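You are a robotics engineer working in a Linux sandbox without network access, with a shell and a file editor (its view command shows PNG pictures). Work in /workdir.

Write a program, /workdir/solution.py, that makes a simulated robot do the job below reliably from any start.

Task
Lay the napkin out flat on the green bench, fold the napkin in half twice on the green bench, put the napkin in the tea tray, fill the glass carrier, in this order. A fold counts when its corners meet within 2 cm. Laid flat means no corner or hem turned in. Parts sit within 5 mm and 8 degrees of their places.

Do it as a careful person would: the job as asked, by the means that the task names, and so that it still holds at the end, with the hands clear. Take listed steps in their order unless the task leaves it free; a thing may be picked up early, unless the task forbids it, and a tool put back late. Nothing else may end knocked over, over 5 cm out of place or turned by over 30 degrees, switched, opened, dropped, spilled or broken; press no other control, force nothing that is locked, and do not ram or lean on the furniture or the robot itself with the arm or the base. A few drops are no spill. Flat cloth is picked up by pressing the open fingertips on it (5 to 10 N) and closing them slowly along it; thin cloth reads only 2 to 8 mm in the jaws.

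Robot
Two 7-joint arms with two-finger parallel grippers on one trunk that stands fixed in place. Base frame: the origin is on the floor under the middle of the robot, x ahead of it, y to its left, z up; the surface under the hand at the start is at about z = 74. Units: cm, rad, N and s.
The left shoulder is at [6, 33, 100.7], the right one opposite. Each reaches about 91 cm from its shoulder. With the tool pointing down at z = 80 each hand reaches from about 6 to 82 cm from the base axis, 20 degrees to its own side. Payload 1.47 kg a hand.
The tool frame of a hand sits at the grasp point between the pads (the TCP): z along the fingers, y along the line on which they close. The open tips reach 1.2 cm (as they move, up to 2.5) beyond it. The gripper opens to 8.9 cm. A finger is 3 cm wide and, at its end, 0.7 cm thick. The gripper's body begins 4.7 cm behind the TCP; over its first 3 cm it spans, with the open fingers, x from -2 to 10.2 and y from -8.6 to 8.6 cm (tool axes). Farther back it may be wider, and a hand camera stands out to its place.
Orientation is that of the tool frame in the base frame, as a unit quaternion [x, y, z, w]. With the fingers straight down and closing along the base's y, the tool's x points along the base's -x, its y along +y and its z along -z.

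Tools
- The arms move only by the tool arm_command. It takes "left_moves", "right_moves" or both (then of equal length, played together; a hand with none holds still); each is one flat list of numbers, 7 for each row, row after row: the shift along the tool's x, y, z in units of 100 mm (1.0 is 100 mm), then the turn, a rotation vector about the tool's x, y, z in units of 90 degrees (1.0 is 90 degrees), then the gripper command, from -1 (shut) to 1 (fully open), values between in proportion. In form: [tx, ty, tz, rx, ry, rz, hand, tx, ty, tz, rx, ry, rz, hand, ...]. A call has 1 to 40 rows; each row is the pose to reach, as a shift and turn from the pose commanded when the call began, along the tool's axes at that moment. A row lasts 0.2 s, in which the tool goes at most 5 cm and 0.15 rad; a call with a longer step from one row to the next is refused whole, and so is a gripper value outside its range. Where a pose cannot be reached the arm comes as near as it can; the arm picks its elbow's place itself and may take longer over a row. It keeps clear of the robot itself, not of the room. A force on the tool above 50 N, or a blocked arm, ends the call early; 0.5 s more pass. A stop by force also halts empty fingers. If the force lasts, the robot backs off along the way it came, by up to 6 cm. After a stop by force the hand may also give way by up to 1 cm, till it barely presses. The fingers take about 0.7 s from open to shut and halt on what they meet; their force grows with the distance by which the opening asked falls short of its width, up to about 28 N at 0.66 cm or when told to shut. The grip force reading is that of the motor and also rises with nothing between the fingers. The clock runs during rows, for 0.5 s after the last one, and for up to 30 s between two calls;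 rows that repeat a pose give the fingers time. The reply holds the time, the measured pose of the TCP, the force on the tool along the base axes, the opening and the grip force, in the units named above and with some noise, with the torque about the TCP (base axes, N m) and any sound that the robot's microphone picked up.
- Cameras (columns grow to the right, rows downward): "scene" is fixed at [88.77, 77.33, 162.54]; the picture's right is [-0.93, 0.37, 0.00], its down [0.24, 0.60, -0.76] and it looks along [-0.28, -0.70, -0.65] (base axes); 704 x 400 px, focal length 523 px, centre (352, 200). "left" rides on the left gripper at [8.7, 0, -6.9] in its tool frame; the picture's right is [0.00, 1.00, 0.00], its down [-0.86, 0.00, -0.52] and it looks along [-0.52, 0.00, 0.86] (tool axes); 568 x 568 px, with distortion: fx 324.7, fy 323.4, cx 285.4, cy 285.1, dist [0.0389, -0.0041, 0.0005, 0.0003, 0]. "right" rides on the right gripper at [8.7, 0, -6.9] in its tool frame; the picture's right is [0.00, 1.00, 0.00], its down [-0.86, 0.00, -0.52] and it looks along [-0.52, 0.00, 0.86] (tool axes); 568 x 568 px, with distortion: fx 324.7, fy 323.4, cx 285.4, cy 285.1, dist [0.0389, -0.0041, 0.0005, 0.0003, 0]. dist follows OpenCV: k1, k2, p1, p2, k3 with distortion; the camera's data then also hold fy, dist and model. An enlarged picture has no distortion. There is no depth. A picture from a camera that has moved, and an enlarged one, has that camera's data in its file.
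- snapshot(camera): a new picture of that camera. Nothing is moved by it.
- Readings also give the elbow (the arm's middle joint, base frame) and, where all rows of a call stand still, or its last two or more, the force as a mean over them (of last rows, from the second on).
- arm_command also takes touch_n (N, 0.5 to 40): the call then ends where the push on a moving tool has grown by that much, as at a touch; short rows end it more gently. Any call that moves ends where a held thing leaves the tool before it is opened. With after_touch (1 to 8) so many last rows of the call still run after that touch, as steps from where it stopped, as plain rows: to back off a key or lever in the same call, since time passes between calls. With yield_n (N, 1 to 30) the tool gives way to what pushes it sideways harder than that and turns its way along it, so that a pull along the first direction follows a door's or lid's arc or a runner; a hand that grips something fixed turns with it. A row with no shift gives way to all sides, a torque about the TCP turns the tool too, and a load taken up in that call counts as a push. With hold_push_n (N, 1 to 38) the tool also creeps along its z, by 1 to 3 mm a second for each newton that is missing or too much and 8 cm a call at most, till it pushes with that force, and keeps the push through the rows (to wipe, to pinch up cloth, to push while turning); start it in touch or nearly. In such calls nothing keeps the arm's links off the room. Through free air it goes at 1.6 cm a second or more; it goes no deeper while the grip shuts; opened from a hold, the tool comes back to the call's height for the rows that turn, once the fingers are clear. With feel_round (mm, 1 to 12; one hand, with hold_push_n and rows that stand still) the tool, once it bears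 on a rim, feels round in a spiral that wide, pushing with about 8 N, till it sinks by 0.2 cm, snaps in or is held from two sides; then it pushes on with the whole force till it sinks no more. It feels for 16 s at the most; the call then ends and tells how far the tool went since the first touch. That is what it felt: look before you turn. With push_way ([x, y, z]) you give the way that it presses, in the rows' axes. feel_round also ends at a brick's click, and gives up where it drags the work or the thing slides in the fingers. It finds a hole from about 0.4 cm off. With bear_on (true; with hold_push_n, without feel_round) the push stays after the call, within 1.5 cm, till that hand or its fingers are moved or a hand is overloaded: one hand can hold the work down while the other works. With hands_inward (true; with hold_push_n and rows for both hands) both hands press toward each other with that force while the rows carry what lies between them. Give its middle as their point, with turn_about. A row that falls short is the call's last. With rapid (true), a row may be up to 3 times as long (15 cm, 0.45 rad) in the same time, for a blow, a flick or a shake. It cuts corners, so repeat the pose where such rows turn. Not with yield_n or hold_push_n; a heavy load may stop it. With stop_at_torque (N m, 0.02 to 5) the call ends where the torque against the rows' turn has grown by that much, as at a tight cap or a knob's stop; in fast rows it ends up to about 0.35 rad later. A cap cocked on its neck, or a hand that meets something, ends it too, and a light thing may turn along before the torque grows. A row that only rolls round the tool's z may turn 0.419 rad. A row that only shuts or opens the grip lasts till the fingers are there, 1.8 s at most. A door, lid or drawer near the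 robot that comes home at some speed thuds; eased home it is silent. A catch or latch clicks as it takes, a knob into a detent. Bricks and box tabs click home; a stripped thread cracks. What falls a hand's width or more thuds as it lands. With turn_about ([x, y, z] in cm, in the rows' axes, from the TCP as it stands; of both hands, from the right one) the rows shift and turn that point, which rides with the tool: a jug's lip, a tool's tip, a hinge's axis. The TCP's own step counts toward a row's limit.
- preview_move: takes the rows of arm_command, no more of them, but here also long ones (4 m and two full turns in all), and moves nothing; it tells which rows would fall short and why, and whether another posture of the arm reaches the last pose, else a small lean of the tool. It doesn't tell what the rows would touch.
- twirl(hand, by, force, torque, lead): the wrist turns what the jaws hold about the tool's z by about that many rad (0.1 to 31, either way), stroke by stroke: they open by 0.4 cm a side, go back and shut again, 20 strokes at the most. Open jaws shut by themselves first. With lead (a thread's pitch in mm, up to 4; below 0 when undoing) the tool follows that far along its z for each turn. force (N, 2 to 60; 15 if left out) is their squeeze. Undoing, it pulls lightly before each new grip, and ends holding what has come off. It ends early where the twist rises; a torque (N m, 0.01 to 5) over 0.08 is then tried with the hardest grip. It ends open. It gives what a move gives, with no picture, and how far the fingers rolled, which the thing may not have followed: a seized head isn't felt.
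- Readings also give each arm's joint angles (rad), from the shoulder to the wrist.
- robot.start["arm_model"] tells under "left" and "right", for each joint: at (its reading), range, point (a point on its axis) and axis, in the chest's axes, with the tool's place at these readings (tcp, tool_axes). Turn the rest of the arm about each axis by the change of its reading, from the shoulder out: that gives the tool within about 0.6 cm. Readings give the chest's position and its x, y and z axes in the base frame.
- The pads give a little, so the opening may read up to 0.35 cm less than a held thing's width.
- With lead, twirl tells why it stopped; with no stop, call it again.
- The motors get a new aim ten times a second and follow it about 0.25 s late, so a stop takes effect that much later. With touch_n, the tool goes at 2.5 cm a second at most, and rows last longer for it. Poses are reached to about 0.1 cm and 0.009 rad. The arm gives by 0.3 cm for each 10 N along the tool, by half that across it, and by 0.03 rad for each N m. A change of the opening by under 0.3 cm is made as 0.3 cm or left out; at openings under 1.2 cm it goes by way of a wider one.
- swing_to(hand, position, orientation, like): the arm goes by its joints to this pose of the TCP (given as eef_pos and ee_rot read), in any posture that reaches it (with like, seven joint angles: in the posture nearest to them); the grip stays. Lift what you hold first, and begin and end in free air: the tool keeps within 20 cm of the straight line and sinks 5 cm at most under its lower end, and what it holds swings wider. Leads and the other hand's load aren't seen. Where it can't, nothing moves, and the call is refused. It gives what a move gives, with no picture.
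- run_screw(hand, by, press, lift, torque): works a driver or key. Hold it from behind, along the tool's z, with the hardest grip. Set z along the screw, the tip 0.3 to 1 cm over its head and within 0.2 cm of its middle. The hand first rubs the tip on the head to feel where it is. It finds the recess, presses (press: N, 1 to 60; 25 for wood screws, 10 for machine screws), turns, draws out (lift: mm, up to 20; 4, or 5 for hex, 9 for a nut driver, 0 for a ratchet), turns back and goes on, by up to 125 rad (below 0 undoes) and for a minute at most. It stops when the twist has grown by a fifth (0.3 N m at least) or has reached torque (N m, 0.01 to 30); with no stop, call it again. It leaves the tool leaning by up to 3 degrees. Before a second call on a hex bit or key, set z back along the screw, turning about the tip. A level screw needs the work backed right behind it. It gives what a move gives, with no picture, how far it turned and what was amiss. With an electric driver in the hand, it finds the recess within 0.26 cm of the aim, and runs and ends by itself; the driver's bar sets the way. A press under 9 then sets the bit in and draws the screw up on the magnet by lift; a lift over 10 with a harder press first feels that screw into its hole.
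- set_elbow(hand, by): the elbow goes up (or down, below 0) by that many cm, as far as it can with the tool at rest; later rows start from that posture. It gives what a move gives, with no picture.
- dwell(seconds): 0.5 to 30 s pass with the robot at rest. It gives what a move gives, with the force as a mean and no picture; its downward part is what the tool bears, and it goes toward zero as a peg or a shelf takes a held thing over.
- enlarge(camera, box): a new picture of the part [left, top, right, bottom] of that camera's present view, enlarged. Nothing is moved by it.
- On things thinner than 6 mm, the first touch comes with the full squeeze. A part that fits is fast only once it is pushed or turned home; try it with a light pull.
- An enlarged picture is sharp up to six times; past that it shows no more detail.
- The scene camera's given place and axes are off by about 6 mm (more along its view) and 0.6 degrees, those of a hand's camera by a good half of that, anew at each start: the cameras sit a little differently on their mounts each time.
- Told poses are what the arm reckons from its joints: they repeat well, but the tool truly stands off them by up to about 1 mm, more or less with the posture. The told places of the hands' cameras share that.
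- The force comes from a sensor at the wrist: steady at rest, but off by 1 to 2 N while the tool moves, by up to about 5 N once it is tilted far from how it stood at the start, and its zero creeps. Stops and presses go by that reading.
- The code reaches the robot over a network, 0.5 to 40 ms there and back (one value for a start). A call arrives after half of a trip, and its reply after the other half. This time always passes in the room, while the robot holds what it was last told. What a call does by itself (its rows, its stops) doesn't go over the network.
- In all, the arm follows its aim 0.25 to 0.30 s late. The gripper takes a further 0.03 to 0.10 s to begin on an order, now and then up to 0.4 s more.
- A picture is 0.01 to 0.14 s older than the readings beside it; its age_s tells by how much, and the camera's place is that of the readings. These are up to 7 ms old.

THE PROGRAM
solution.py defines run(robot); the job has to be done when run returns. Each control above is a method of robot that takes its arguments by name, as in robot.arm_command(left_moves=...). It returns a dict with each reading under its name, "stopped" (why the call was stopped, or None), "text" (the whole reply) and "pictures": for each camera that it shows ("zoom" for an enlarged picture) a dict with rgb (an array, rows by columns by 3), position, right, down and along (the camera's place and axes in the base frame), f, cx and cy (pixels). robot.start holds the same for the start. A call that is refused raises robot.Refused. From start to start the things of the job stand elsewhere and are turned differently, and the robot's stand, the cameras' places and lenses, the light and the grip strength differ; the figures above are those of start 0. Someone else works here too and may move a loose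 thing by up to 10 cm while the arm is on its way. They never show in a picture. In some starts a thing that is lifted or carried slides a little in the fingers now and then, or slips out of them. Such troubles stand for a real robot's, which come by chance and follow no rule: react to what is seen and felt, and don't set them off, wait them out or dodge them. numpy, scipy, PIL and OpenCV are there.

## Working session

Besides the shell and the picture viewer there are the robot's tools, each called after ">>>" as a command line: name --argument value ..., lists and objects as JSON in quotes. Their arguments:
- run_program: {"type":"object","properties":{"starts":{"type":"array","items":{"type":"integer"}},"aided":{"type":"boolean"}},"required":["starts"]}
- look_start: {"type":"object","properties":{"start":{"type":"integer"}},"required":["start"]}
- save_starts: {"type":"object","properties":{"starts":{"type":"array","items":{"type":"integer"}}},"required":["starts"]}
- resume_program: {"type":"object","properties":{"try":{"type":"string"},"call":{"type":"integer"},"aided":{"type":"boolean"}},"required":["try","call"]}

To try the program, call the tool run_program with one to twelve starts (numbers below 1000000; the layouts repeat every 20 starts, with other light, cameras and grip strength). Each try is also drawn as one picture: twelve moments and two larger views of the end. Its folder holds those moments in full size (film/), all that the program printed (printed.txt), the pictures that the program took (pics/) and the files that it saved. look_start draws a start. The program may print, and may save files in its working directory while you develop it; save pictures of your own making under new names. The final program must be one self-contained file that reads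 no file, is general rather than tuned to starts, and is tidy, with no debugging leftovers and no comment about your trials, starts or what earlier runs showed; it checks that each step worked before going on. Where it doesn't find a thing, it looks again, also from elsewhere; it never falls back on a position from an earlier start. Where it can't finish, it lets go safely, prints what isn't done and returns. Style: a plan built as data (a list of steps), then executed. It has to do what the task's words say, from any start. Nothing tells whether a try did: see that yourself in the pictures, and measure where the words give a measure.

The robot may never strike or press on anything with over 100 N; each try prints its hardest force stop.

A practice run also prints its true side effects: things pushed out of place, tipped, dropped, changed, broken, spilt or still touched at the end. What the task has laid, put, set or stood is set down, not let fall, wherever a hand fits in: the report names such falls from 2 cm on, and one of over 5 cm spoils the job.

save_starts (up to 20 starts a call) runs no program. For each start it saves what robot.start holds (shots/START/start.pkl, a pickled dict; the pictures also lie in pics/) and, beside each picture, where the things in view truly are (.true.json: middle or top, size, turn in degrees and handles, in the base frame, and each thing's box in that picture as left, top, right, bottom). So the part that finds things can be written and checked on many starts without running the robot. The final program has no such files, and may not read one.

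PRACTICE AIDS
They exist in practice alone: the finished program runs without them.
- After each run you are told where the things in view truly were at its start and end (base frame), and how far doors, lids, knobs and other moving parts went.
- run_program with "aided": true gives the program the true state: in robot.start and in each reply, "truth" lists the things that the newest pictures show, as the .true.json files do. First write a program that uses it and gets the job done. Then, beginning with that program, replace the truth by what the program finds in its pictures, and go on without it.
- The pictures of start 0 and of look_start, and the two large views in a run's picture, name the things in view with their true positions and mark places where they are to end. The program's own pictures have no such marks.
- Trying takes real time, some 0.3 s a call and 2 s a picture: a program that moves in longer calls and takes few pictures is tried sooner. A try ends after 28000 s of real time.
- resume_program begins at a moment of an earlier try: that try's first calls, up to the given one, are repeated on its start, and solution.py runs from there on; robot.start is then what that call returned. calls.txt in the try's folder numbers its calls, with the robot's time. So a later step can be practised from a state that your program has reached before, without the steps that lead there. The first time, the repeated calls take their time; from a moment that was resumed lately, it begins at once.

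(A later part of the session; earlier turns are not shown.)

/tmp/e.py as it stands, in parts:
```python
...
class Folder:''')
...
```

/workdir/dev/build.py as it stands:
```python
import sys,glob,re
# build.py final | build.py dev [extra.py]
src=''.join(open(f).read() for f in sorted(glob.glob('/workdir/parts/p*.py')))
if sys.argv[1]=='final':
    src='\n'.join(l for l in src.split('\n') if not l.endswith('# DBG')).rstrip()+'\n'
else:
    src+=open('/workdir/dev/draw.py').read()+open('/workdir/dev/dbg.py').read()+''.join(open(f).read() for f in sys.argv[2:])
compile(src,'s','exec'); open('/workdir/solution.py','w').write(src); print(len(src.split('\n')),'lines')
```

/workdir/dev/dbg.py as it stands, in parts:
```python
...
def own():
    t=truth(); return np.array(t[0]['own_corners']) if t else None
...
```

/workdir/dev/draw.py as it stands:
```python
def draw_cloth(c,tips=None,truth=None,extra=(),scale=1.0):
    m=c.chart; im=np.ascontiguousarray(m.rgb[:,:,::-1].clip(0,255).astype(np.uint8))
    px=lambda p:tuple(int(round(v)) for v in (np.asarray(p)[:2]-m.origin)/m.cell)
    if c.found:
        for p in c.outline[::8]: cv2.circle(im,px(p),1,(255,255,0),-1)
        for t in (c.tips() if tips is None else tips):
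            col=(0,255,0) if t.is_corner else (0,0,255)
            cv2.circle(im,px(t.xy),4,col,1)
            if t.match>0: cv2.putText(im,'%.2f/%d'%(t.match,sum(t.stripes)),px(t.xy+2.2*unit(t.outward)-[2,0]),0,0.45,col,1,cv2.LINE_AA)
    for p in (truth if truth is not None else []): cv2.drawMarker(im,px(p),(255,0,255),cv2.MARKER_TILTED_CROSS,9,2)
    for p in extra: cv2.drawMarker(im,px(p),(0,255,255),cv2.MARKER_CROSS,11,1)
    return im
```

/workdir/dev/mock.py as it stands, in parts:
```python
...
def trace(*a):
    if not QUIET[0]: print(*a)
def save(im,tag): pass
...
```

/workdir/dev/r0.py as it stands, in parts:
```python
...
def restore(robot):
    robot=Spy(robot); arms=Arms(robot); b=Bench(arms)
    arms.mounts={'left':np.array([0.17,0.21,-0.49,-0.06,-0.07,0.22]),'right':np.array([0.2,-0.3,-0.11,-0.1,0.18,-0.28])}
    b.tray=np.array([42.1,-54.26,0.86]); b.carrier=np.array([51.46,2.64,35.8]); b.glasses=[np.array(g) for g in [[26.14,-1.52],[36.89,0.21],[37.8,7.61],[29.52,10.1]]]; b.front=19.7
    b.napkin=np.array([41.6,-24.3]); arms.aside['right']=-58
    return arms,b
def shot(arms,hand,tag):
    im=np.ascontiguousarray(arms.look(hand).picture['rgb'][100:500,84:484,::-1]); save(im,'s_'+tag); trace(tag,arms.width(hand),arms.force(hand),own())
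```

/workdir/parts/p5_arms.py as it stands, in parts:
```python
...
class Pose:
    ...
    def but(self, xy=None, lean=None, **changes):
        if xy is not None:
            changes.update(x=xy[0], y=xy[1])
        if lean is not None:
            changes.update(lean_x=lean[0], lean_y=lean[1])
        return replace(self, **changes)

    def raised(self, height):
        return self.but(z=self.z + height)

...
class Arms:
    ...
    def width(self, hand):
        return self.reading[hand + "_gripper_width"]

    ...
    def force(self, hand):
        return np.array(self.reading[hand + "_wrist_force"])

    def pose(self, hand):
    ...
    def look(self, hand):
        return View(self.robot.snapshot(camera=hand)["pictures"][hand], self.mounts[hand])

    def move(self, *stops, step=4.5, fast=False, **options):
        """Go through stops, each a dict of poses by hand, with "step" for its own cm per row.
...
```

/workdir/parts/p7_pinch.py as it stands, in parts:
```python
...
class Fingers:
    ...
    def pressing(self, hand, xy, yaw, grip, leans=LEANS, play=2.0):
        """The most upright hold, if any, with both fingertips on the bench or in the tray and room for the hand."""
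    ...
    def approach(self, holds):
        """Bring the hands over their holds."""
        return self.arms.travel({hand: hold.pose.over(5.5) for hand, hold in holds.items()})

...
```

```bash
cd /workdir && cat parts/p9_fold.py parts/pa_glasses.py dev/x7.py dev/x9.py dev/dbg.py dev/r0.py dev/r1.py
```

```text
# ---------------------------------------------------------------- folding the napkin and moving it
RUN = 23.0          # length of the drag that lays a fold down


def are_workable(poses):
    return all(within_reach(*entry) for entry in poses.items()) and gap_between(poses) > 4.5


class Folder:
    """Folds the napkin by lifting it at its middle line and drawing it down with both halves trailing."""

    def __init__(self, arms, bench):
        self.arms, self.bench, self.fingers = arms, bench, Fingers(arms, bench)
        self.way = None             # heading from the napkin's middle to its newest fold

    def pinch(self, spots, opening, push, leans=LEANS):
        """Pinch with hands at spots, each a list of choices (xy, yaw), and lift a little."""
        holds = {hand: next(filter(None, (self.fingers.pressing(hand, xy, yaw, opening, leans, 0.0)
                                          for xy, yaw in choices)), None) for hand, choices in spots.items()}
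        if None in holds.values() or not self.fingers.approach(holds):
            raise Failure("there is no room to pinch the napkin")
        if len(self.fingers.pinch(holds, push)) < len(holds):
            raise Failure("the pinch did not take")
        return holds

    def carry(self, *stops, step):
        if self.arms.move(*stops, step=step) or not all(self.arms.holds(hand) for hand in stops[0]):
            raise Failure("the napkin slipped from the fingers or caught on something")

    def drape_poses(self, holds, middle, way, height, lean=0.0):
        """The poses of two hands that hold a fold across a way, with its middle at a place and height."""
        left, right = (holds[hand].pose.tip[:2] for hand in HANDS)
        turn = wrap(way - 90 - heading(left - right))
        half = (norm(left - right) / 2 - 0.15) * unit(way - 90)
        for extra in range(0, 36, 4):
            poses = {hand: tips_pose(hand, middle + SIDE[hand] * half, height, hold.pose.yaw + turn, 0.0,
                                     turned(hold.pose.lean, turn) - lean * unit(way) - (0, extra * (hand == "left")))
                     for hand, hold in holds.items()}
            if are_workable(poses):
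                break
        return poses

    def drape(self, holds, end, way):
        """Let the napkin hang from its pleats, then draw it down toward end, flat enough to sweep the hems back."""
        arms, hang = self.arms, (NAPKIN - holds["left"].pose.grip) / 2
        left, right = (holds[hand].pose.tip[:2] for hand in HANDS)
        self.carry(self.drape_poses(holds, (left + right) / 2, heading(left - right) + 90, hang + 3),
                   self.drape_poses(holds, end - RUN * unit(way), way, hang + 3), step=3.5)
        arms.reading = arms.robot.dwell(seconds=1.0)
        trace_gaps("   hung way %.0f" % way)  # DBG
        self.carry(*(self.drape_poses(holds, end - rest * unit(way), way, height, lean) for rest, height, lean
                     in ((RUN - 1, hang + 1.2, 0), (12, hang - 2.3, 0), (0, 0.6, 8))), step=2.0)
        trace_gaps("   landed")  # DBG
        self.let_go(holds, way, BENCH, holds["left"].pose.grip / 2)

    def let_go(self, hands, way, surface, pleat):
        """Open the jaws a little and draw them off forward, which lays the fold over."""
        poses = {hand: self.arms.pose(hand) for hand in hands}
        opened = {hand: pose.but(grip=3.0).over(0.35, surface).tip_at(pose.tip[:2]) for hand, pose in poses.items()}
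        off = {hand: pose.but(xy=pose.xy + pleat * unit(way), z=pose.z + 1.7) for hand, pose in opened.items()}
        self.arms.move({**opened, "rows": 3}, {**off, "step": 1.0},
                       leant_apart({hand: pose.but(z=pose.z + 5) for hand, pose in off.items()}))
        self.way = way
        self.bench.napkin = np.mean([pose.tip[:2] for pose in poses.values()], 0) - NAPKIN / 4 * unit(way)

    def places(self, points, rows):
        """Where points of the top layer lie, as the mean of two opposite views."""
        weaves = [cloth.weave for cloth in self.bench.see_both_ways()]
        trace("   weaves", [w and (w.rows, w.crossings, w.at((0, 0))) for w in weaves])  # DBG
        weaves = [weave for weave in weaves if weave and np.allclose(weave.rows, rows, rtol=0, atol=(rows[0] < 10, 0))]
        if not weaves:
            raise Failure("the napkin does not lie smooth")
        return np.mean([weave.at(points) for weave in weaves], 0)

    def fold_once(self):
        insides = (2.5, 3.5, 4.5)
        places = self.places([[[(ahead, side * (NAPKIN / 2 - inside)) for ahead in (-3, 0, 3)]
                               for inside in insides] for side in (1, -1)], (10, 10))
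        holds = self.pinch({hand: [(middle, heading(far - near) + turn) for near, middle, far in choices]
                            for hand, choices, turn in zip(HANDS, places, (90, 270))}, EXP["open1"], 7)
        centre, turn = self.bench.free_spot()
        self.drape(holds, centre - 14 * unit(turn), turn + 180)
        trace_fold("fold1", self.bench.see_napkin(height=36, z=BENCH + 0.4), self.way)  # DBG

    def fold_again(self):
        frames = [cloth.frame(self.way) for cloth in self.bench.see_both_ways(36, BENCH + 0.4)]
        middle, turn, size = (np.mean(values, 0) for values in zip(*frames))
        trace("   frames", frames)  # DBG
        spots = {"left": [(middle + (size[0] / 2 - 2.6) * unit(turn), turn - 180)],
                 "right": [(middle - (size[0] / 2 - 2.2) * unit(turn), turn)]}
        holds = self.pinch(spots, EXP["open2"], EXP["push2"], [25])
        self.drape(holds, *self.runway(holds))
        trace_fold("fold2", self.bench.see_napkin(height=30, z=BENCH + 0.6), self.way)  # DBG

    def runway(self, holds):
        """The end and heading of a free drag that points at the tray, square to it if that can be."""
        tray, posts = self.bench.tray, self.bench.posts()
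        square_on = wrap(tray[2], 90) + 270
        runs = itertools.product(np.arange(245, 301, 5), np.arange(19, 34, 2), np.arange(-12, 13, 3))
        for way, gap, aside in sorted(runs, key=lambda run: abs(run[0] - square_on) + abs(run[1] - 25) + 2 * abs(run[2])):
            end = tray[:2] - gap * unit(way) + aside * unit(way + 90)
            swept = (end - np.linspace(-4, RUN, 12)[:, None, None] * unit(way)
                     + np.linspace(-9, 9, 5)[:, None] * unit(way + 90)).reshape(-1, 2)
            if (norm(swept[:, None] - posts[:, :2]) > posts[:, 2]).all() and swept[:, 0].min() > self.bench.front + 1:
                stops = [self.drape_poses(holds, end + ahead * unit(way), way, height, lean)
                         for ahead, height, lean in ((3, 0.6, 8), (-RUN, 17, 0))]
                if (all(map(are_workable, stops)) and norm(stops[1]["left"].lean) < 42
                        and all(clearance(pose.but(grip=3.0), posts) > 0.3 for pose in stops[0].values())):
                    trace("   runway", way, gap, aside, square_on)  # DBG
                    return end, way
        raise Failure("there is no room for the second fold")

    def put_in_tray(self):
        """Take the folded napkin by its fold and draw it over the rim, low, so that its layers stay together."""
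        frames = [cloth.frame(self.way) for cloth in self.bench.see_both_ways(32, BENCH + 0.6)]
        middle, turn, size = (np.mean(values, 0) for values in zip(*frames))
        holds = self.pinch({"right": [(middle + (size[0] / 2 - inside) * unit(turn), turn + 270)
                                      for inside in (1.5, 2.2)]}, 6.0, 9)
        tray, pose = self.bench.tray, holds["right"].pose
        way = turn + wrap(tray[2] - turn, 90)

        def at(ahead, height, lean=0.0):
            return {"right": tips_pose("right", tray[:2] + ahead * unit(way), height, pose.yaw + way - turn, 0.0,
                                       -lean * unit(way))}

        self.carry({"right": pose.but(grip=0.0, xy=pose.xy + 2 * unit(turn)).over(5.5)},
                   at(-12, 5.5), at(1, 5.2), at(5.5, 1.1, 25), step=2.0)
        self.let_go(holds, way, TRAY_FLOOR, 2.2)
        self.bench.napkin = tray[:2]
        trace_fold("tray", self.bench.see_napkin(height=30, z=TRAY_FLOOR + 0.6), self.way)  # DBG


# ---------------------------------------------------------------- filling the carrier
GRIP_HEIGHT = GLASS_RIM - 0.6       # height of the TCP when it holds a standing glass
SEAT = 0.4                          # a glass stands this much higher in the carrier
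CARRY = GRIP_HEIGHT + 18.0          # at this height the glass is clear of the carrier's handle


class Loader:
    """Stands the glasses in the rings of the carrier."""

    def __init__(self, arms, bench):
        self.arms, self.bench = arms, bench
        self.taken = None           # the hand that has a glass, and its pose where it took it

    def grip_pose(self, hand, xy, lean, opening, posts, liked):
        """The cheapest pose round a glass at xy, with its price; it is inf if there is none."""
        best = (np.inf, None)
        for yaw in bearing(hand, xy) + np.arange(30, 331, 6):
            pose = Pose(*xy, GRIP_HEIGHT + abs(lean) / 18, yaw, *(lean * unit(yaw)), opening)
            if within_reach(hand, pose) and within_reach(hand, pose.but(z=pose.z + 6)):
                room = clearance(pose.but(z=pose.z + SEAT), posts)
                price = 3 * max(0.0, 1.2 - room) + abs(yaw - liked) / 200 + norm(xy - SHOULDER[hand][:2]) / 50
                if room > 0.15 and price < best[0]:
                    best = (price, pose)
        return best

    def choose(self):
        """The hand, glass and ring for the next move, and the poses at the glass and at the ring."""
        bench, rings = self.bench, ring_places(self.bench.carrier)
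        ring = max(set(range(4)) - bench.filled, key=lambda ring: rings[ring][0])
        for lean, hand in itertools.product((0, -6, 6, -12, 12, -18, 18, -24, 24), HANDS):
            price, place = self.grip_pose(hand, rings[ring], lean, 6.3, bench.posts(), 180)
            if place is not None:
                price, pick, glass = min(((*self.grip_pose(hand, glass, lean, 7.2, bench.posts(glass), place.yaw),
                                           glass) for glass in bench.glasses), key=lambda entry: entry[0])
                if pick is not None:
                    return hand, glass, ring, pick, place
        raise Failure("no glass and ring are both in reach")

    def load_glass(self):
        hand, glass, ring, pick, place = self.choose()
        trace("glass", hand, glass, ring, pick.numbers, place.numbers)  # DBG
        self.take(hand, glass, pick)
        self.stand(hand, ring, place)

    def over(self, hand, pose):
        return leant_to_reach(hand, pose.but(z=CARRY))

    def lower(self, hand, pose, touch):
        """Go straight down to a pose till something is felt. Returns how far above it the hand stopped."""
        self.arms.move({hand: pose.but(z=pose.z + 6)}, {hand: pose}, step=1.0, touch_n=touch)
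        return self.arms.pose(hand).z - pose.z

    def rise(self, hand):
        pose = self.arms.pose(hand)
        self.arms.move({hand: pose.but(z=max(pose.z, GRIP_HEIGHT + 6))}, {hand: self.over(hand, pose)}, step=2.5)

    def take(self, hand, glass, pose):
        """Look at a glass with the hand turned as it will grip it, so that the camera's errors cancel; lift it."""
        arms, bench = self.arms, self.bench
        seen = find_glasses(bench.view(hand, glass, 30, [pose.yaw, 180]), glass, 8)
        trace("   seen", seen)  # DBG
        if not any(norm(place - glass) < 1.2 for place in seen):
            raise Moved("a glass is no longer where it stood")
        pose = pose.but(xy=min(seen, key=lambda place: norm(place - glass)))
        if not arms.travel({hand: self.over(hand, pose)}) or self.lower(hand, pose, 4) > 0.4:
            raise Failure("the hand did not get round the glass")
        arms.move({hand: pose.but(grip=0.0)})
        self.taken = hand, pose
        trace("   gripped", arms.width(hand), arms.pose(hand).z)  # DBG
        if not 4.7 < arms.width(hand) < 5.9:
            raise Failure("the glass was not gripped")
        bench.glasses = [other for other in bench.glasses if other is not glass]
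        self.rise(hand)

    def check_grip(self, hand):
        trace("   carrying", self.arms.width(hand), self.arms.force(hand))  # DBG
        if self.arms.width(hand) < 4.5:
            raise Failure("a glass slipped from the fingers")

    def stand(self, hand, ring, pose):
        """Lower the glass into a ring till it stands on the carrier's floor, and let it go."""
        arms, bench = self.arms, self.bench
        self.check_grip(hand)
        carrier = find_carrier(bench.view(hand, bench.carrier[:2], 35, [pose.yaw, 180]), bench.carrier[:2], 20)
        trace("   carrier", carrier)  # DBG
        if carrier is None or not bench.note_carrier(carrier):
            raise Moved("the carrier is no longer where it stood")
        pose = pose.but(xy=ring_places(bench.carrier)[ring], z=pose.z + SEAT - 0.6, grip=0.0)
        if not arms.travel({hand: self.over(hand, pose)}):
            raise Failure("the hand did not get over the carrier")
        short = self.lower(hand, pose, 3)
        trace("   lowered", short, arms.force(hand), arms.pose(hand).xy - pose.xy)  # DBG
        self.check_grip(hand)
        if short > 2.8:
            raise Failure("a glass did not go into its ring")
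        self.release(hand)
        bench.filled.add(ring)

    def release(self, hand):
        self.arms.move({hand: self.arms.pose(hand).but(grip=6.3), "rows": 3})
        self.taken = None
        self.rise(hand)

    def give_up(self):
        """Stand a glass that is still held back where it came from."""
        if self.taken:
            hand, pose = self.taken
            if self.arms.holds(hand) and self.arms.pose(hand).z > pose.z + 0.5:
                self.rise(hand)
                pose = pose.but(z=pose.z - 0.5, grip=0.0)
                self.arms.travel({hand: self.over(hand, pose)})
                self.lower(hand, pose, 3)
            self.release(hand)


import os
EXP=dict(stray=1.1,tries=24,until=400,flings=2,high=17.5,open1=4.8,open2=8.2)
def run(robot):
    v=int(os.getcwd().split('start')[-1]); robot=Spy(robot)
    arms=Arms(robot); bench=Bench(arms); S=Spreader(arms,bench); F=Folder(arms,bench); loader=Loader(arms,bench); known=False
    plan=[S.lay_flat,F.fold_once,F.fold_again,F.put_in_tray]; i=0; fails=0
    while fails<8 and not (i==0 and DBG['t']>EXP['until']):
        try:
            if not known: bench.survey(); known=True
            plan[i](); trace('DONE',plan[i].__name__); i=(i+1)%4
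            if i==0 and DBG['t']>EXP['until']-130: break
        except Failure as e:
            trace('FAIL',plan[i].__name__,e); fails+=1; S.fingers.give_up()
            if isinstance(e,Moved): known=False
            else: i=0
    for k in range(7 if v%3==0 else 0):
        try:
            if not known: bench.survey(); known=True
            if len(bench.filled)==4: break
            loader.load_glass()
        except Failure as e:
            trace('FAIL',e); loader.give_up(); known=False
    if v%3==0: bench.view('left',bench.carrier[:2],30,[180])
import os,random
EXP=dict(tries=40,until=480,flings=2,open1=4.8,open2=6.0,push2=9,inset=0.0)
def shear_of(c):
    K=c.weave.at(square(0,0,NAPKIN/2)); return K,norm(K[0]-K[2])-norm(K[1]-K[3])
def unshear(S,c,extra):
    K,s=shear_of(c); ends=(3,1) if s>0 else (0,2); mid=K.mean(0); u=(K-mid)/norm(K-mid)[:,None]
    if abs(s)<0.6: return c
    S.fingers.stroke({h:(K[e]-4.5*u[e],K[e]-(4.5-abs(s)/4-extra)*u[e]) for h,e in zip(HANDS,ends)},6)
    c2=S.bench.see_napkin(); trace('UNSHEAR',extra,s,shear_of(c2)[1] if c2.weave else None,c2.stray()); return c2
def true_up(F,push):
    C=own(); D=norm(C[:,None]-C)+99*np.eye(4); mid=C[:,:2].mean(0); st={}
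    for i in range(4):
        j=D[i].argmin()
        if i in F.top:
            h='left' if C[i,1]>mid[1] else 'right'; a=C[i,:2]+2.0*unit(F.way)+2.0*SIDE[h]*unit(F.way+90); st[h]=(a,a+C[j,:2]-C[i,:2])
    if max(norm(b-a) for a,b in st.values())<0.7: return
    F.fingers.stroke(st,push); trace('TRUEUP',push,F.top,{h:b-a for h,(a,b) in st.items()}); trace_fold('trued',F.bench.see_napkin(height=36,z=BENCH+0.4),F.way)
def run(robot):
    v=int(os.getcwd().split('start')[-1]); robot=Spy(robot); rnd=random.Random(v)
    arms=Arms(robot); bench=Bench(arms); S=Spreader(arms,bench); F=Folder(arms,bench); known=False; fails=0; cyc=0
    while fails<8 and DBG['t']<EXP['until']:
        try:
            if not known: bench.survey(); known=True
            EXP.update(open2=(5.0,6.5,8.2)[(v+cyc)%3],open1=(4.8,3.6)[(v//3+cyc)%2]); trace('EXP',EXP)
            c=S.lay_flat(); trace('DONE lay_flat'); cyc+=1
            if (v+cyc)%2: c=unshear(S,c,rnd.choice([0.4,0.9]))
            C=own(); F.top=[int(i) for i in np.argsort(-C[:,0])[:2]]; trace('FLAT',shear_of(c)[1] if c.weave else None,C.tolist(),F.top)
            F.fold_once()
            if rnd.random()<0.6: true_up(F,rnd.choice([1.5,4]))
            F.fold_again()
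            if DBG['t']>EXP['until']-100 or rnd.random()<0.4: F.put_in_tray()
        except Failure as e:
            trace('FAIL',e); fails+=1; S.fingers.give_up(); S.held={}
            if isinstance(e,Moved): known=False
import time as _time, pickle as _pickle
np.set_printoptions(precision=2,suppress=True,linewidth=220)
_T0=_time.time(); DBG={'n':0,'robot':None,'truth':None,'t':0,'call':0}
def trace(*a):
    import re
    line=' '.join(['%.0f'%DBG['t']]+[str(v) for v in a])
    line=re.sub(r'np.float\d+\(([^)]*)\)',r'\1',line).replace('array(','').replace('])',']').replace("'",'')
    line=re.sub(r'(\d\.\d\d)\d+',r'\1',re.sub(r' +',' ',line)).replace('[ ','[').replace(' ,',',').replace(' ]',']')
    with open('log.txt','a') as f: print(line,file=f)
def truth(name='napkin'):
    return [t for t in DBG['truth'] or [] if t['name']==name]
def own():
    t=truth(); return np.array(t[0]['own_corners']) if t else None
def trace_move(arms,goal):
    r=arms.reading; DBG['t']=r['time_s']
    odd=[l[:200] for l in r['text'].split('\n') if 'short' in l or 'sound' in l]
    with open('moves.txt','a') as f:
        print(DBG['call'],'%.1f'%r['time_s'],'real %.0f'%(_time.time()-_T0),*[f"{h[0]} {arms.pose(h).numbers[:6].round(1)} w{arms.width(h)} F{r[h+'_wrist_force']} J{np.degrees(r[h+'_joint angles']).round().astype(int)}" for h in goal],r['stopped'] or '',*odd,file=f)
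    if odd or r['stopped']: trace('   !!',(r['stopped'] or '')[:90],*odd,*[g.numbers for g in goal.values()])
def trace_truth(tag):
    t=truth()
    if t: trace(tag,'call',DBG['call'],'truth',t[0]['own_corners'],t[0]['lies_open'],t[0]['top_z'])
def save(im,tag):
    DBG['n']+=1; cv2.putText(im,'%d %s t%.0f c%d'%(DBG['n'],tag,DBG['t'],DBG['call']),(4,im.shape[0]-6),0,0.5,(255,255,255),1,cv2.LINE_AA); cv2.imwrite('d%02d_%s.jpg'%(DBG['n'],tag),im)
def trace_cloth(c,tag='top',extra=()):
    save(draw_cloth(c,truth=own(),extra=extra),tag)
    if tag=='top': trace_truth('   seen area %.0f whole %s'%(c.area,c.found and c.whole))
class Spy:
    def __init__(s,robot): s._r=robot; s.Refused=robot.Refused; s.start=robot.start; DBG['truth']=robot.start.get('truth'); DBG['t']=robot.start.get('time_s',0)
    def __getattr__(s,k):
        def call(**kw):
            DBG['call']+=1
            o=getattr(s._r,k)(**kw)
            if o.get('truth'):
                names={t['name'] for t in o['truth']}
                for t in o['truth']:
                    old=[u for u in DBG.setdefault('seen',[]) if u['name']==t['name']]
                    if t['name']!='napkin' and 'centre' in t and not any(norm(np.subtract(u['centre'],t['centre']))<0.7 for u in old):
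                        if len(old)>=(4 if 'glass' == t['name'][-5:] else 1) and t['centre'][2]<81: trace('   MOVED',t['name'],t['centre'],t.get('tilt'),'call',DBG['call'])
                        DBG['seen'].append(t)
                DBG['truth']=o['truth']+[t for t in DBG['truth'] or [] if t['name'] not in names]
            return o
        return call
def trace_gaps(tag):
    C=own()
    if C is None: return
    D=norm(C[:,None]-C)
    trace(tag,'call',DBG['call'],C.tolist(),truth()[0]['lies_open'],truth()[0]['top_z'],'pairs',np.sort(D[np.triu_indices(4,1)])[[0,1,5]])
def trace_fold(tag,c,way):
    trace_gaps(tag); trace('   frame',*c.frame(way),'area %.3f'%(c.area/NAPKIN**2),'mid',[t['centre'] for t in truth()])
    save(draw_cloth(Cloth(Map(c.chart.view,c.centre,20 if tag=='fold1' else 14,c.chart.z,cell=0.08 if tag=='fold1' else 0.056)),tips=[],truth=own()),tag)
def dump_state(s,c):
    b=s.bench
    _pickle.dump(dict(picture={**c.chart.view.picture,'rgb':None,'jpg':cv2.imencode('.png',c.chart.view.picture['rgb'])[1]},mounts=s.arms.mounts,reading={k:v for k,v in s.arms.reading.items() if k!='pictures'},grip=s.arms.grip,
        bench=(b.napkin,b.tray,b.carrier,b.glasses,b.front),held={h:(k.pose.numbers,vars(k.tip),k.way) for h,k in s.held.items()},more=(s.failed,s.used,s.repeats,s.flings)),open('state%02d.pkl'%DBG['n'],'wb'))
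EXP=dict(tries=40,until=1e9,flings=2,open1=4.8,open2=6.0,push2=9,inset=0.0)
def restore(robot):
    robot=Spy(robot); arms=Arms(robot); b=Bench(arms)
    arms.mounts={'left':np.array([0.17,0.21,-0.49,-0.06,-0.07,0.22]),'right':np.array([0.2,-0.3,-0.11,-0.1,0.18,-0.28])}
    b.tray=np.array([42.1,-54.26,0.86]); b.carrier=np.array([51.46,2.64,35.8]); b.glasses=[np.array(g) for g in [[26.14,-1.52],[36.89,0.21],[37.8,7.61],[29.52,10.1]]]; b.front=19.7
    b.napkin=np.array([41.6,-24.3]); arms.aside['right']=-58
    return arms,b
def shot(arms,hand,tag):
    im=np.ascontiguousarray(arms.look(hand).picture['rgb'][100:500,84:484,::-1]); save(im,'s_'+tag); trace(tag,arms.width(hand),arms.force(hand),own())
def run(robot):
    arms,b=restore(robot); F=Folder(arms,b); f=F.fingers; h='right'
    for y,op,push in ((-24.3,5,4),(-15,5,10),(-34,8.2,5)):
        hold=f.pressing(h,np.array([48.0,y]),180,op); f.approach({h:hold})
        arms.move({h:hold.pose.raised(1.4)},{h:hold.pose.raised(0.25),'step':0.5})
        d=arms.pose(h)
        arms.move({h:d,'rows':3},{h:d.but(grip=op/2),'rows':3},hold_push_n=push); shot(arms,h,'half')
        d=arms.pose(h); arms.move({h:d.but(grip=0.0),'rows':3},hold_push_n=push); shot(arms,h,'shut')
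        d=arms.pose(h); arms.move({h:d.raised(3)},step=1.5); shot(arms,h,'up3')
        arms.move({h:d.raised(8)},step=1.5); arms.reading=arms.robot.dwell(seconds=1.5); shot(arms,h,'up8')
        arms.move({h:d.raised(3)},step=1.5); f.iron({h:hold}); shot(arms,h,'ironed')
```

```bash
cd /workdir && cat runs/029*/log.txt | cut -c1-260; grep -n "fold1\|frame" runs/028_start69/log.txt | head -8 | cut -c1-300; for d in runs/028_start*; do grep -h -A4 "frames" $d/log.txt | grep lifted | cut -c1-60 | tr '\n' ';'; grep -h "EXP" $d/log.txt | sed 's/.*open2: \([0-9.]*\).*/\1/' | tr '\n' ' '; echo; done; ls runs/028_start69 | head -80 | tr '\n' ' '
```

```text
180 half 2.31 [0.5 -0.3 3.8] [[50.3 -40.9 74.9]
 [50.9 -39.5 74.6]
 [50.9 -9.2 74.1]
 [50.5 -8.8 74.1]]
186 shut 0.21 [0.4 0.3 3.7] [[50.4 -40.8 74.9]
 [51.3 -38.8 74.5]
 [51.1 -9.5 74.1]
 [50.5 -8.8 74.1]]
187 up3 0.21 [0.1 -0.1 0.2] [[50.3 -40.8 75.]
 [51.8 -38. 74.3]
 [51.3 -9.9 74.1]
 [50.4 -8.8 74.1]]
189 up8 0.21 [0.1 0.1 0.3] [[50.2 -40.8 75.1]
 [53.1 -33.4 74.1]
 [53.6 -14.7 74.1]
 [50.4 -8.8 74.1]]
196 ironed [(76.47, [0., 0., 2.2])]
197 ironed 5.55 [0.3 0.2 0.] [[50.3 -40.6 75.1]
 [53.2 -32.5 74.1]
 [53.5 -13.7 74.1]
 [49.7 -7.4 74.1]]
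204 half 2.31 [0.3 0.2 10.] [[51.2 -39.3 75.]
 [53.9 -31.2 74.1]
 [53.6 -14.7 75.1]
 [50.6 -9.2 74.1]]
215 shut 0.69 [-0.8 -0.3 9.1] [[51.5 -38.8 75.]
 [54.1 -30.7 74.1]
 [53. -14.2 76.1]
 [50.7 -10.4 74.1]]
217 up3 0.27 [0.3 0.1 0.] [[52. -38.1 75.]
 [54.4 -30. 74.1]
 [52.6 -13.9 78.3]
 [51.4 -11.2 74.1]]
218 up8 0.27 [0. 0.2 0.2] [[53.1 -35.1 75.]
 [55.4 -26.9 74.1]
 [52.9 -13.9 83.9]
 [50.1 -16.9 75.5]]
225 ironed [(76.52, [0., 0.4, 2.7])]
226 ironed 5.55 [0.2 0. 0.2] [[50.8 -38.7 75.]
 [54. -31.3 74.1]
 [53.7 -13.7 74.1]
 [47.6 -21.1 74.1]]
235 half 3.93 [1.1 1.3 6.2] [[51. -36.6 75.1]
 [54. -33.5 74.6]
 [54.2 -13.5 74.1]
 [47.4 -21.2 74.1]]
242 shut 0.33 [0. 0.1 4.1] [[51. -35.5 74.9]
 [53.4 -33.8 76.5]
 [54.8 -15. 74.1]
 [47.3 -21.7 74.1]]
242 up3 0.24 [-0.4 0.2 -0.3] [[50.9 -35.6 76.6]
 [53.3 -33.7 79.2]
 [54.8 -15.1 74.1]
 [47.3 -21.7 74.1]]
244 up8 0.24 [0.4 0.1 0.1] [[51.1 -35.6 81.9]
 [53.5 -33.4 84.4]
 [55.4 -18.6 74.1]
 [47.3 -21.9 74.1]]
251 ironed [(75.86, [0.6, 0.4, 0.2])]
252 ironed 8.76 [0.2 0. 0.] [[50.9 -38.5 74.9]
 [51.2 -28.9 75.4]
 [55.9 -20.5 74.1]
 [47.9 -22.8 74.1]]
41:174 fold1 call 97 [[49.6, -41.7, 74.8], [49.9, -40.7, 74.6], [49.9, -7.9, 74.1], [49.7, -8.0, 74.1]] 0.5 75.5 pairs [0.22 1.06 33.81]
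42:174 frame [41.75 -24.28] 180.0 [17. 33.25] area 0.50 mid [[41.8, -24.3, 74.2]]
43:178 frames [([41.73, -24.32], 180.0, [16.95, 33.2]), ([41.49, -24.17], 180.20, [16.98, 33.13])]
50:205 frame [41.77 -23.] 269.71 [17.94 17.03] area 0.26 mid [[41.7, -23.2, 74.4]]
54:235 frame [41.7 -53.19] 274.72 [18.78 16.84] area 0.27 mid [[41.6, -53.6, 74.8]]
540 lifted [0.29, 0.25];6.5 
286 lifted [0.27, 0.27];460 lifted [0.27, 0.27];5.0 6.5 
411 lifted [0.79, 0.32];6.5 8.2 
542 lifted [0.33, 0.69];8.2 5.0 
187 lifted [0.75, 0.27];5.0 6.5 
8.2 8.2 8.2 8.2 
5.0 

275 lifted [0.29, 0.31];6.5 8.2 
210 lifted [0.35, 0.32];8.2 5.0 
447 lifted [0.36, 0.32];6.5 
464 lifted [0.29, 0.44];8.2 
calls.txt d01_top.jpg d02_aim.jpg d03_top.jpg d04_aim.jpg d05_top.jpg d06_aim.jpg d07_top.jpg d08_top.jpg d09_both.jpg d10_both.jpg d11_top.jpg d12_fold1.jpg d13_both.jpg d14_both.jpg d15_top.jpg d16_fold2.jpg d17_both.jpg d18_both.jpg d19_top.jpg d20_tray.jpg d21_top.jpg d22_aim.jpg d23_top.jpg d24_top.jpg d25_aim.jpg d26_top.jpg d27_top.jpg d28_aim.jpg d29_aim.jpg d30_top.jpg d31_aim.jpg d32_aim.jpg d33_top.jpg d34_aim.jpg d35_aim.jpg d36_top.jpg d37_top.jpg d38_aim.jpg d39_aim.jpg d40_top.jpg d41_aim.jpg d42_top.jpg d43_aim.jpg d44_aim.jpg d45_top.jpg d46_aim.jpg d47_top.jpg film film.png log.txt moves.txt pics printed.txt solution.py state01.pkl state03.pkl state05.pkl state07.pkl state08.pkl state21.pkl state23.pkl state24.pkl state27.pkl state30.pkl state33.pkl state36.pkl state37.pkl state40.pkl state42.pkl state45.pkl state47.pkl 
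```

```bash
cd /workdir && cat >> dev/r0.py <<'EOF'
import os
def ticket():
    for i in range(999):
        try: os.close(os.open('/tmp/ticket_%d'%i,os.O_CREAT|os.O_EXCL)); return i
        except FileExistsError: pass
def note(arms,h,tag): trace(tag,arms.width(h),arms.force(h)[2],round(arms.pose(h).z,2),own().tolist())
EOF
cat > dev/r2.py <<'EOF'
def run(robot):
    arms,b=restore(robot); F=Folder(arms,b); f=F.fingers; h='right'; k=ticket()
    op,push,rows=((8.9,12,4),(8.9,30,4),(6.0,30,2))[k%3]; trace('VARIANT',op,push,rows,'real',_time.time()%10000)
    hold=f.pressing(h,np.array([47.5,-24.3]),180,op); f.approach({h:hold})
    arms.move({h:hold.pose.raised(1.4)},{h:hold.pose.raised(0.25),'step':0.5})
    d=arms.pose(h); note(arms,h,'down')
    arms.move({h:d,'rows':3},{h:d.but(grip=0.0),'rows':rows},hold_push_n=push); note(arms,h,'shut')
    d=arms.pose(h); arms.move({h:d.raised(3)},step=1.5); note(arms,h,'up3')
    arms.move({h:d.raised(10)},step=2.5); note(arms,h,'up10'); shot(arms,h,'up10'); trace('real',_time.time()%10000)
EOF
rm -f /tmp/ticket_*; python3 dev/build.py dev dev/r0.py dev/r2.py
```

```text
1771 lines
```

>>> resume_program --try "028_start69" --call 97 --aided true

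```text
start 69: the program ran to its end; ended at 189 s after 6 calls; force stops 0; side effects: napkin is still touched; picture: runs/030_start69/film.png
truly, at the start (base frame, cm): napkin middle [42.0, -25.0, 76.1], its own corners [[43.4, -23.5, 74.1], [32.5, -30.2, 74.6], [36.4, -22.5, 75.2], [43.2, -27.6, 78.9]], 17% lying open; green bench top [59.8, -24.8, 74.0], turned -90.0 degrees; tea tray top [42.1, -54.4, 74.4], turned -89.0 degrees; glass carrier middle [51.4, 2.5, 80.7], turned -54.0 degrees; chai glass middle [25.8, -1.6, 78.0], turned -100.0 degrees; chai glass middle [29.4, 10.1, 78.0], turned -112.0 degrees; chai glass middle [36.7, 0.2, 78.0], turned -89.0 degrees; chai glass middle [37.6, 7.6, 78.0], turned -95.0 degrees; tea tray middle [42.1, -54.4, 75.1], turned -89.0 degrees
truly, at the end (base frame, cm): napkin middle [44.3, -24.2, 76.9], its own corners [[51.4, -38.4, 75.0], [53.3, -28.2, 74.1], [54.2, -20.3, 74.1], [53.2, -14.3, 74.1]], 36% lying open; green bench top [59.8, -24.8, 74.0], turned -90.0 degrees; tea tray top [42.1, -54.4, 74.4], turned -89.0 degrees; glass carrier middle [51.4, 2.5, 80.7], turned -54.0 degrees; chai glass middle [25.8, -1.6, 78.0], turned -100.0 degrees; chai glass middle [29.4, 10.1, 78.0], turned -112.0 degrees; chai glass middle [36.7, 0.2, 78.0], turned -89.0 degrees; chai glass middle [37.6, 7.6, 78.0], turned -95.0 degrees; tea tray middle [42.1, -54.4, 75.1], turned -89.0 degrees
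```

>>> resume_program --try "028_start69" --call 97 --aided true

```text
start 69: the program ran to its end; ended at 201 s after 6 calls; force stops 0; side effects: napkin is still touched; picture: runs/031_start69/film.png
truly, at the start (base frame, cm): napkin middle [42.0, -25.0, 76.1], its own corners [[43.4, -23.5, 74.1], [32.5, -30.2, 74.6], [36.4, -22.5, 75.2], [43.2, -27.6, 78.9]], 17% lying open; green bench top [59.8, -24.8, 74.0], turned -90.0 degrees; tea tray top [42.1, -54.4, 74.4], turned -89.0 degrees; glass carrier middle [51.4, 2.5, 80.7], turned -54.0 degrees; chai glass middle [25.8, -1.6, 78.0], turned -100.0 degrees; chai glass middle [29.4, 10.1, 78.0], turned -112.0 degrees; chai glass middle [36.7, 0.2, 78.0], turned -89.0 degrees; chai glass middle [37.6, 7.6, 78.0], turned -95.0 degrees; tea tray middle [42.1, -54.4, 75.1], turned -89.0 degrees
truly, at the end (base frame, cm): napkin middle [43.2, -24.0, 74.5], its own corners [[51.9, -38.0, 75.0], [52.3, -35.6, 74.4], [53.3, -13.0, 74.1], [53.1, -13.0, 74.1]], 43% lying open; green bench top [59.8, -24.8, 74.0], turned -90.0 degrees; glass carrier middle [51.4, 2.5, 80.7], turned -54.0 degrees; chai glass middle [25.8, -1.6, 78.0], turned -100.0 degrees; chai glass middle [29.4, 10.1, 78.0], turned -112.0 degrees; chai glass middle [36.7, 0.2, 78.0], turned -89.0 degrees; chai glass middle [37.6, 7.6, 78.0], turned -95.0 degrees; tea tray middle [42.1, -54.4, 75.1], turned -89.0 degrees
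```

>>> resume_program --try "028_start69" --call 97 --aided true

```text
start 69: the program ran to its end; ended at 184 s after 6 calls; force stops 0; side effects: napkin is still touched; picture: runs/032_start69/film.png
truly, at the start (base frame, cm): napkin middle [42.0, -25.0, 76.1], its own corners [[43.4, -23.5, 74.1], [32.5, -30.2, 74.6], [36.4, -22.5, 75.2], [43.2, -27.6, 78.9]], 17% lying open; green bench top [59.8, -24.8, 74.0], turned -90.0 degrees; tea tray top [42.1, -54.4, 74.4], turned -89.0 degrees; glass carrier middle [51.4, 2.5, 80.7], turned -54.0 degrees; chai glass middle [25.8, -1.6, 78.0], turned -100.0 degrees; chai glass middle [29.4, 10.1, 78.0], turned -112.0 degrees; chai glass middle [36.7, 0.2, 78.0], turned -89.0 degrees; chai glass middle [37.6, 7.6, 78.0], turned -95.0 degrees; tea tray middle [42.1, -54.4, 75.1], turned -89.0 degrees
truly, at the end (base frame, cm): napkin middle [44.4, -24.5, 77.0], its own corners [[53.6, -34.7, 75.1], [53.8, -32.6, 74.5], [54.1, -18.0, 74.1], [53.9, -18.3, 74.1]], 33% lying open; green bench top [59.8, -24.8, 74.0], turned -90.0 degrees; tea tray top [42.1, -54.4, 74.4], turned -89.0 degrees; glass carrier middle [51.4, 2.5, 80.7], turned -54.0 degrees; chai glass middle [25.8, -1.6, 78.0], turned -100.0 degrees; chai glass middle [29.4, 10.1, 78.0], turned -112.0 degrees; chai glass middle [36.7, 0.2, 78.0], turned -89.0 degrees; chai glass middle [37.6, 7.6, 78.0], turned -95.0 degrees; tea tray middle [42.1, -54.4, 75.1], turned -89.0 degrees
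```

```bash
cd /workdir; for d in runs/03[0-2]*; do echo $d; cat $d/log.txt | cut -c1-200; done
```

```text
runs/030_start69
174 VARIANT 8.9 12 4 real 4950.99
178 down 8.88 0.6 75.54 [[49.6, -41.7, 74.8], [49.9, -40.7, 74.6], [49.9, -7.9, 74.1], [49.7, -8.0, 74.1]]
187 shut 0.96 12.0 76.68 [[51.6, -37.9, 74.9], [52.2, -35.7, 74.5], [52.7, -12.6, 74.1], [52.5, -12.7, 74.1]]
188 up3 0.96 -0.1 78.92 [[51.3, -38.6, 74.9], [52.0, -36.5, 74.4], [52.8, -12.9, 74.1], [52.7, -12.9, 74.1]]
189 up10 0.96 0.4 86.74 [[51.4, -38.4, 75.0], [53.3, -28.2, 74.1], [54.2, -20.3, 74.1], [53.3, -14.3, 74.1]]
189 up10 0.96 [0.2 -0.3 0.4] [[51.4 -38.4 75.]
 [53.3 -28.2 74.1]
 [54.2 -20.3 74.1]
 [53.3 -14.3 74.1]]
189 real 4999.56
runs/031_start69
174 VARIANT 8.9 30 4 real 5048.22
178 down 8.88 1.0 75.49 [[49.6, -41.7, 74.9], [49.9, -40.7, 74.6], [49.9, -7.9, 74.1], [49.7, -8.0, 74.1]]
199 shut 8.04 30.0 72.54 [[52.2, -37.3, 75.0], [52.2, -34.8, 74.4], [53.4, -13.1, 74.1], [53.2, -13.2, 74.1]]
200 up3 6.21 13.6 74.69 [[52.0, -37.8, 75.0], [52.2, -35.3, 74.4], [53.3, -13.0, 74.1], [53.1, -13.1, 74.1]]
201 !! stopped in row 3 (right hand): the held thing left the tool; the commanded pose is now the [48.01 -24.25 82.54 179.89 1.26 -0. 0.]
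201 up10 0.24 0.0 79.44 [[51.9, -38.0, 75.0], [52.3, -35.6, 74.4], [53.3, -13.0, 74.1], [53.1, -13.0, 74.1]]
201 up10 0.24 [-0.1 0.1 0.] [[51.9 -38. 75.]
 [52.3 -35.6 74.4]
 [53.3 -13. 74.1]
 [53.1 -13. 74.1]]
201 real 5213.52
runs/032_start69
174 VARIANT 6.0 30 2 real 5262.19
178 down 5.97 0.4 76.46 [[49.6, -41.7, 74.9], [49.9, -40.7, 74.7], [49.9, -7.9, 74.1], [49.7, -8.0, 74.1]]
181 shut 5.85 18.4 74.68 [[52.2, -38.7, 75.0], [52.6, -36.9, 74.5], [52.6, -11.7, 74.1], [52.4, -11.9, 74.1]]
182 !! stopped in row 2 (right hand): the held thing left the tool; the commanded pose is now the [48.18 -24.24 77.68 180.23 0.92 0. 0.]
182 up3 0.33 4.0 77.16 [[52.0, -39.0, 75.1], [52.4, -36.9, 74.5], [53.0, -12.4, 74.1], [52.9, -12.6, 74.1]]
184 up10 0.33 0.1 84.57 [[53.6, -34.7, 75.1], [53.8, -32.6, 74.5], [54.1, -18.0, 74.1], [53.9, -18.3, 74.1]]
184 up10 0.33 [0.3 -0.1 0.1] [[53.6 -34.7 75.1]
 [53.8 -32.6 74.5]
 [54.1 -18. 74.1]
 [53.9 -18.3 74.1]]
184 real 5308.93
```

```bash
cd /workdir && ls runs/030_start69 runs/030_start69/pics runs/030_start69/film; python3 - <<'EOF'
import cv2,glob,numpy as np
ims=[]
for r in ('030','032'):
    fs=sorted(glob.glob(f'runs/{r}_start69/pics/*_right.png'))
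    print(fs)
    ims.append(np.hstack([cv2.resize(cv2.imread(f)[120:480,104:464],(400,400)) for f in fs[-4:]]))
cv2.imwrite('viz/a.jpg',np.vstack(ims))
EOF
```

```text
runs/030_start69:
calls.txt
d01_s_up10.jpg
film
film.png
log.txt
moves.txt
pics
printed.txt
solution.py

runs/030_start69/film:
00_174s.png
01_174s.png
02_174s.png
03_187s.png
04_187s.png
05_187s.png
06_187s.png
07_187s.png
08_187s.png
09_189s.png
10_189s.png
11_189s.png

runs/030_start69/pics:
123_right.json
123_right.png
130_right.json
130_right.png
['runs/030_start69/pics/123_right.png', 'runs/030_start69/pics/130_right.png']
['runs/032_start69/pics/123_right.png', 'runs/032_start69/pics/130_right.png']
```

```bash
cd /workdir && python3 - <<'EOF'
import cv2,glob,numpy as np
rows=[]
for r in ('030','032'):
    a=cv2.resize(cv2.imread(f'runs/{r}_start69/pics/130_right.png'),(500,500))
    b=cv2.imread(f'runs/{r}_start69/film/11_%s.png'%('189s' if r=='030' else '184s')); print(b.shape)
    rows.append(np.hstack([a,cv2.resize(b,(int(500*b.shape[1]/b.shape[0]),500))]))
cv2.imwrite('viz/a.jpg',np.vstack(rows))
EOF
```

```text
(400, 640, 3)
(400, 640, 3)
```

View /workdir/viz/a.jpg

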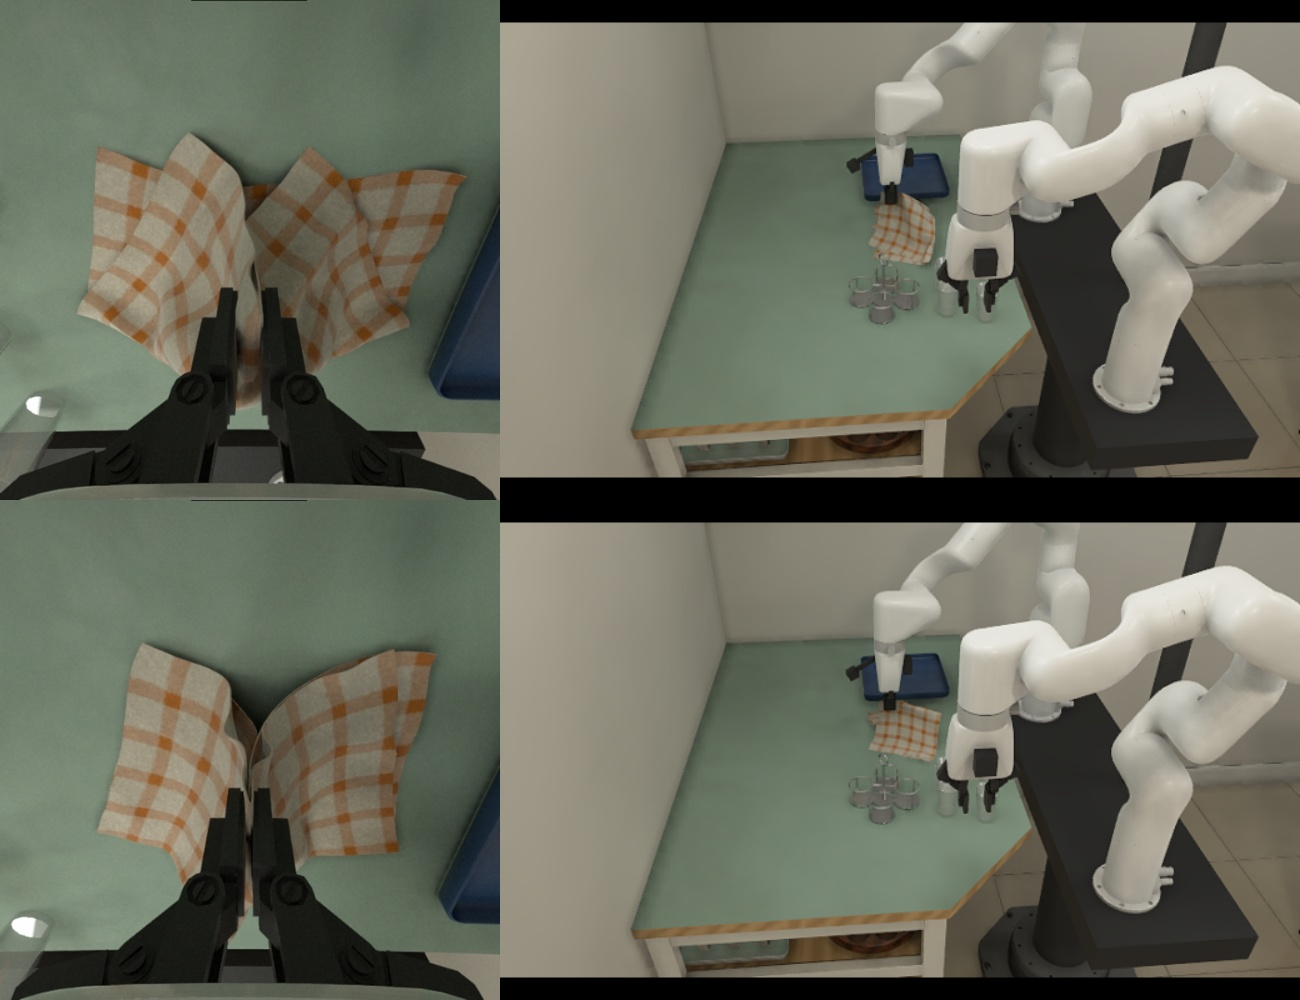

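```bash
cd /workdir && cat >> dev/r0.py <<'EOF'
def peek(arms,h,tag):
    im=np.ascontiguousarray(arms.look(h).picture['rgb'][230:430,184:384,::-1]); save(cv2.resize(im,(400,400),interpolation=cv2.INTER_CUBIC),'s_'+tag); note(arms,h,tag)
EOF
cat > dev/r2.py <<'EOF'
def run(robot):
    arms,b=restore(robot); F=Folder(arms,b); f=F.fingers; h='right'; k=ticket()
    op,push=((8.9,10),(6.5,14))[k%2]; trace('VARIANT',op,push)
    hold=f.pressing(h,np.array([47.8,-24.3]),180,op); f.approach({h:hold})
    arms.move({h:hold.pose.raised(1.4)},{h:hold.pose.raised(0.25),'step':0.5})
    d=arms.pose(h); arms.move({h:d,'rows':3},hold_push_n=push); peek(arms,h,'down')
    for g in (op-2.5,op/2-0.5,1.6):
        d=arms.pose(h); arms.move({h:d.but(grip=g),'rows':2},hold_push_n=push); peek(arms,h,'g%.1f'%g)
    d=arms.pose(h); arms.move({h:d.raised(0.5)},{h:d.raised(0.5).but(grip=0.0)}); peek(arms,h,'shut')
    d=arms.pose(h); arms.move({h:d.raised(3)},step=1.5); peek(arms,h,'up3')
    arms.move({h:d.raised(8)},step=2.5); peek(arms,h,'up8')
EOF
rm -f /tmp/ticket_*; python3 dev/build.py dev dev/r0.py dev/r2.py; cat dev/ss.py
```

```text
1775 lines
import glob,sys,cv2,numpy as np
fs=sorted(glob.glob(f'/workdir/runs/{sys.argv[1]}*/d*_{sys.argv[4] if len(sys.argv)>4 else ""}*.jpg')); n=int(sys.argv[2]); W=int(sys.argv[3])
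ims=[cv2.resize(cv2.imread(f),(W,W),interpolation=cv2.INTER_AREA) for f in fs]
while len(ims)%n: ims.append(ims[0]*0)
cv2.imwrite('/workdir/viz/a.jpg',np.vstack([np.hstack(ims[i:i+n]) for i in range(0,len(ims),n)]))
```

>>> resume_program --try "028_start69" --call 97 --aided true

```text
start 69: the program ran to its end; ended at 187 s after 16 calls; force stops 0; side effects: napkin is still touched; picture: runs/033_start69/film.png
truly, at the start (base frame, cm): napkin middle [42.0, -25.0, 76.1], its own corners [[43.4, -23.5, 74.1], [32.5, -30.2, 74.6], [36.4, -22.5, 75.2], [43.2, -27.6, 78.9]], 17% lying open; green bench top [59.8, -24.8, 74.0], turned -90.0 degrees; tea tray top [42.1, -54.4, 74.4], turned -89.0 degrees; glass carrier middle [51.4, 2.5, 80.7], turned -54.0 degrees; chai glass middle [25.8, -1.6, 78.0], turned -100.0 degrees; chai glass middle [29.4, 10.1, 78.0], turned -112.0 degrees; chai glass middle [36.7, 0.2, 78.0], turned -89.0 degrees; chai glass middle [37.6, 7.6, 78.0], turned -95.0 degrees; tea tray middle [42.1, -54.4, 75.1], turned -89.0 degrees
truly, at the end (base frame, cm): napkin middle [44.2, -24.5, 77.0], its own corners [[53.6, -34.9, 75.0], [53.8, -33.4, 74.6], [54.1, -19.6, 74.1], [54.1, -19.4, 74.1]], 34% lying open; green bench top [59.8, -24.8, 74.0], turned -90.0 degrees; tea tray top [42.1, -54.4, 74.4], turned -89.0 degrees; glass carrier middle [51.4, 2.5, 80.7], turned -54.0 degrees; chai glass middle [25.8, -1.6, 78.0], turned -100.0 degrees; chai glass middle [29.4, 10.1, 78.0], turned -112.0 degrees; chai glass middle [36.7, 0.2, 78.0], turned -89.0 degrees; chai glass middle [37.6, 7.6, 78.0], turned -95.0 degrees; tea tray middle [42.1, -54.4, 75.1], turned -89.0 degrees
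```

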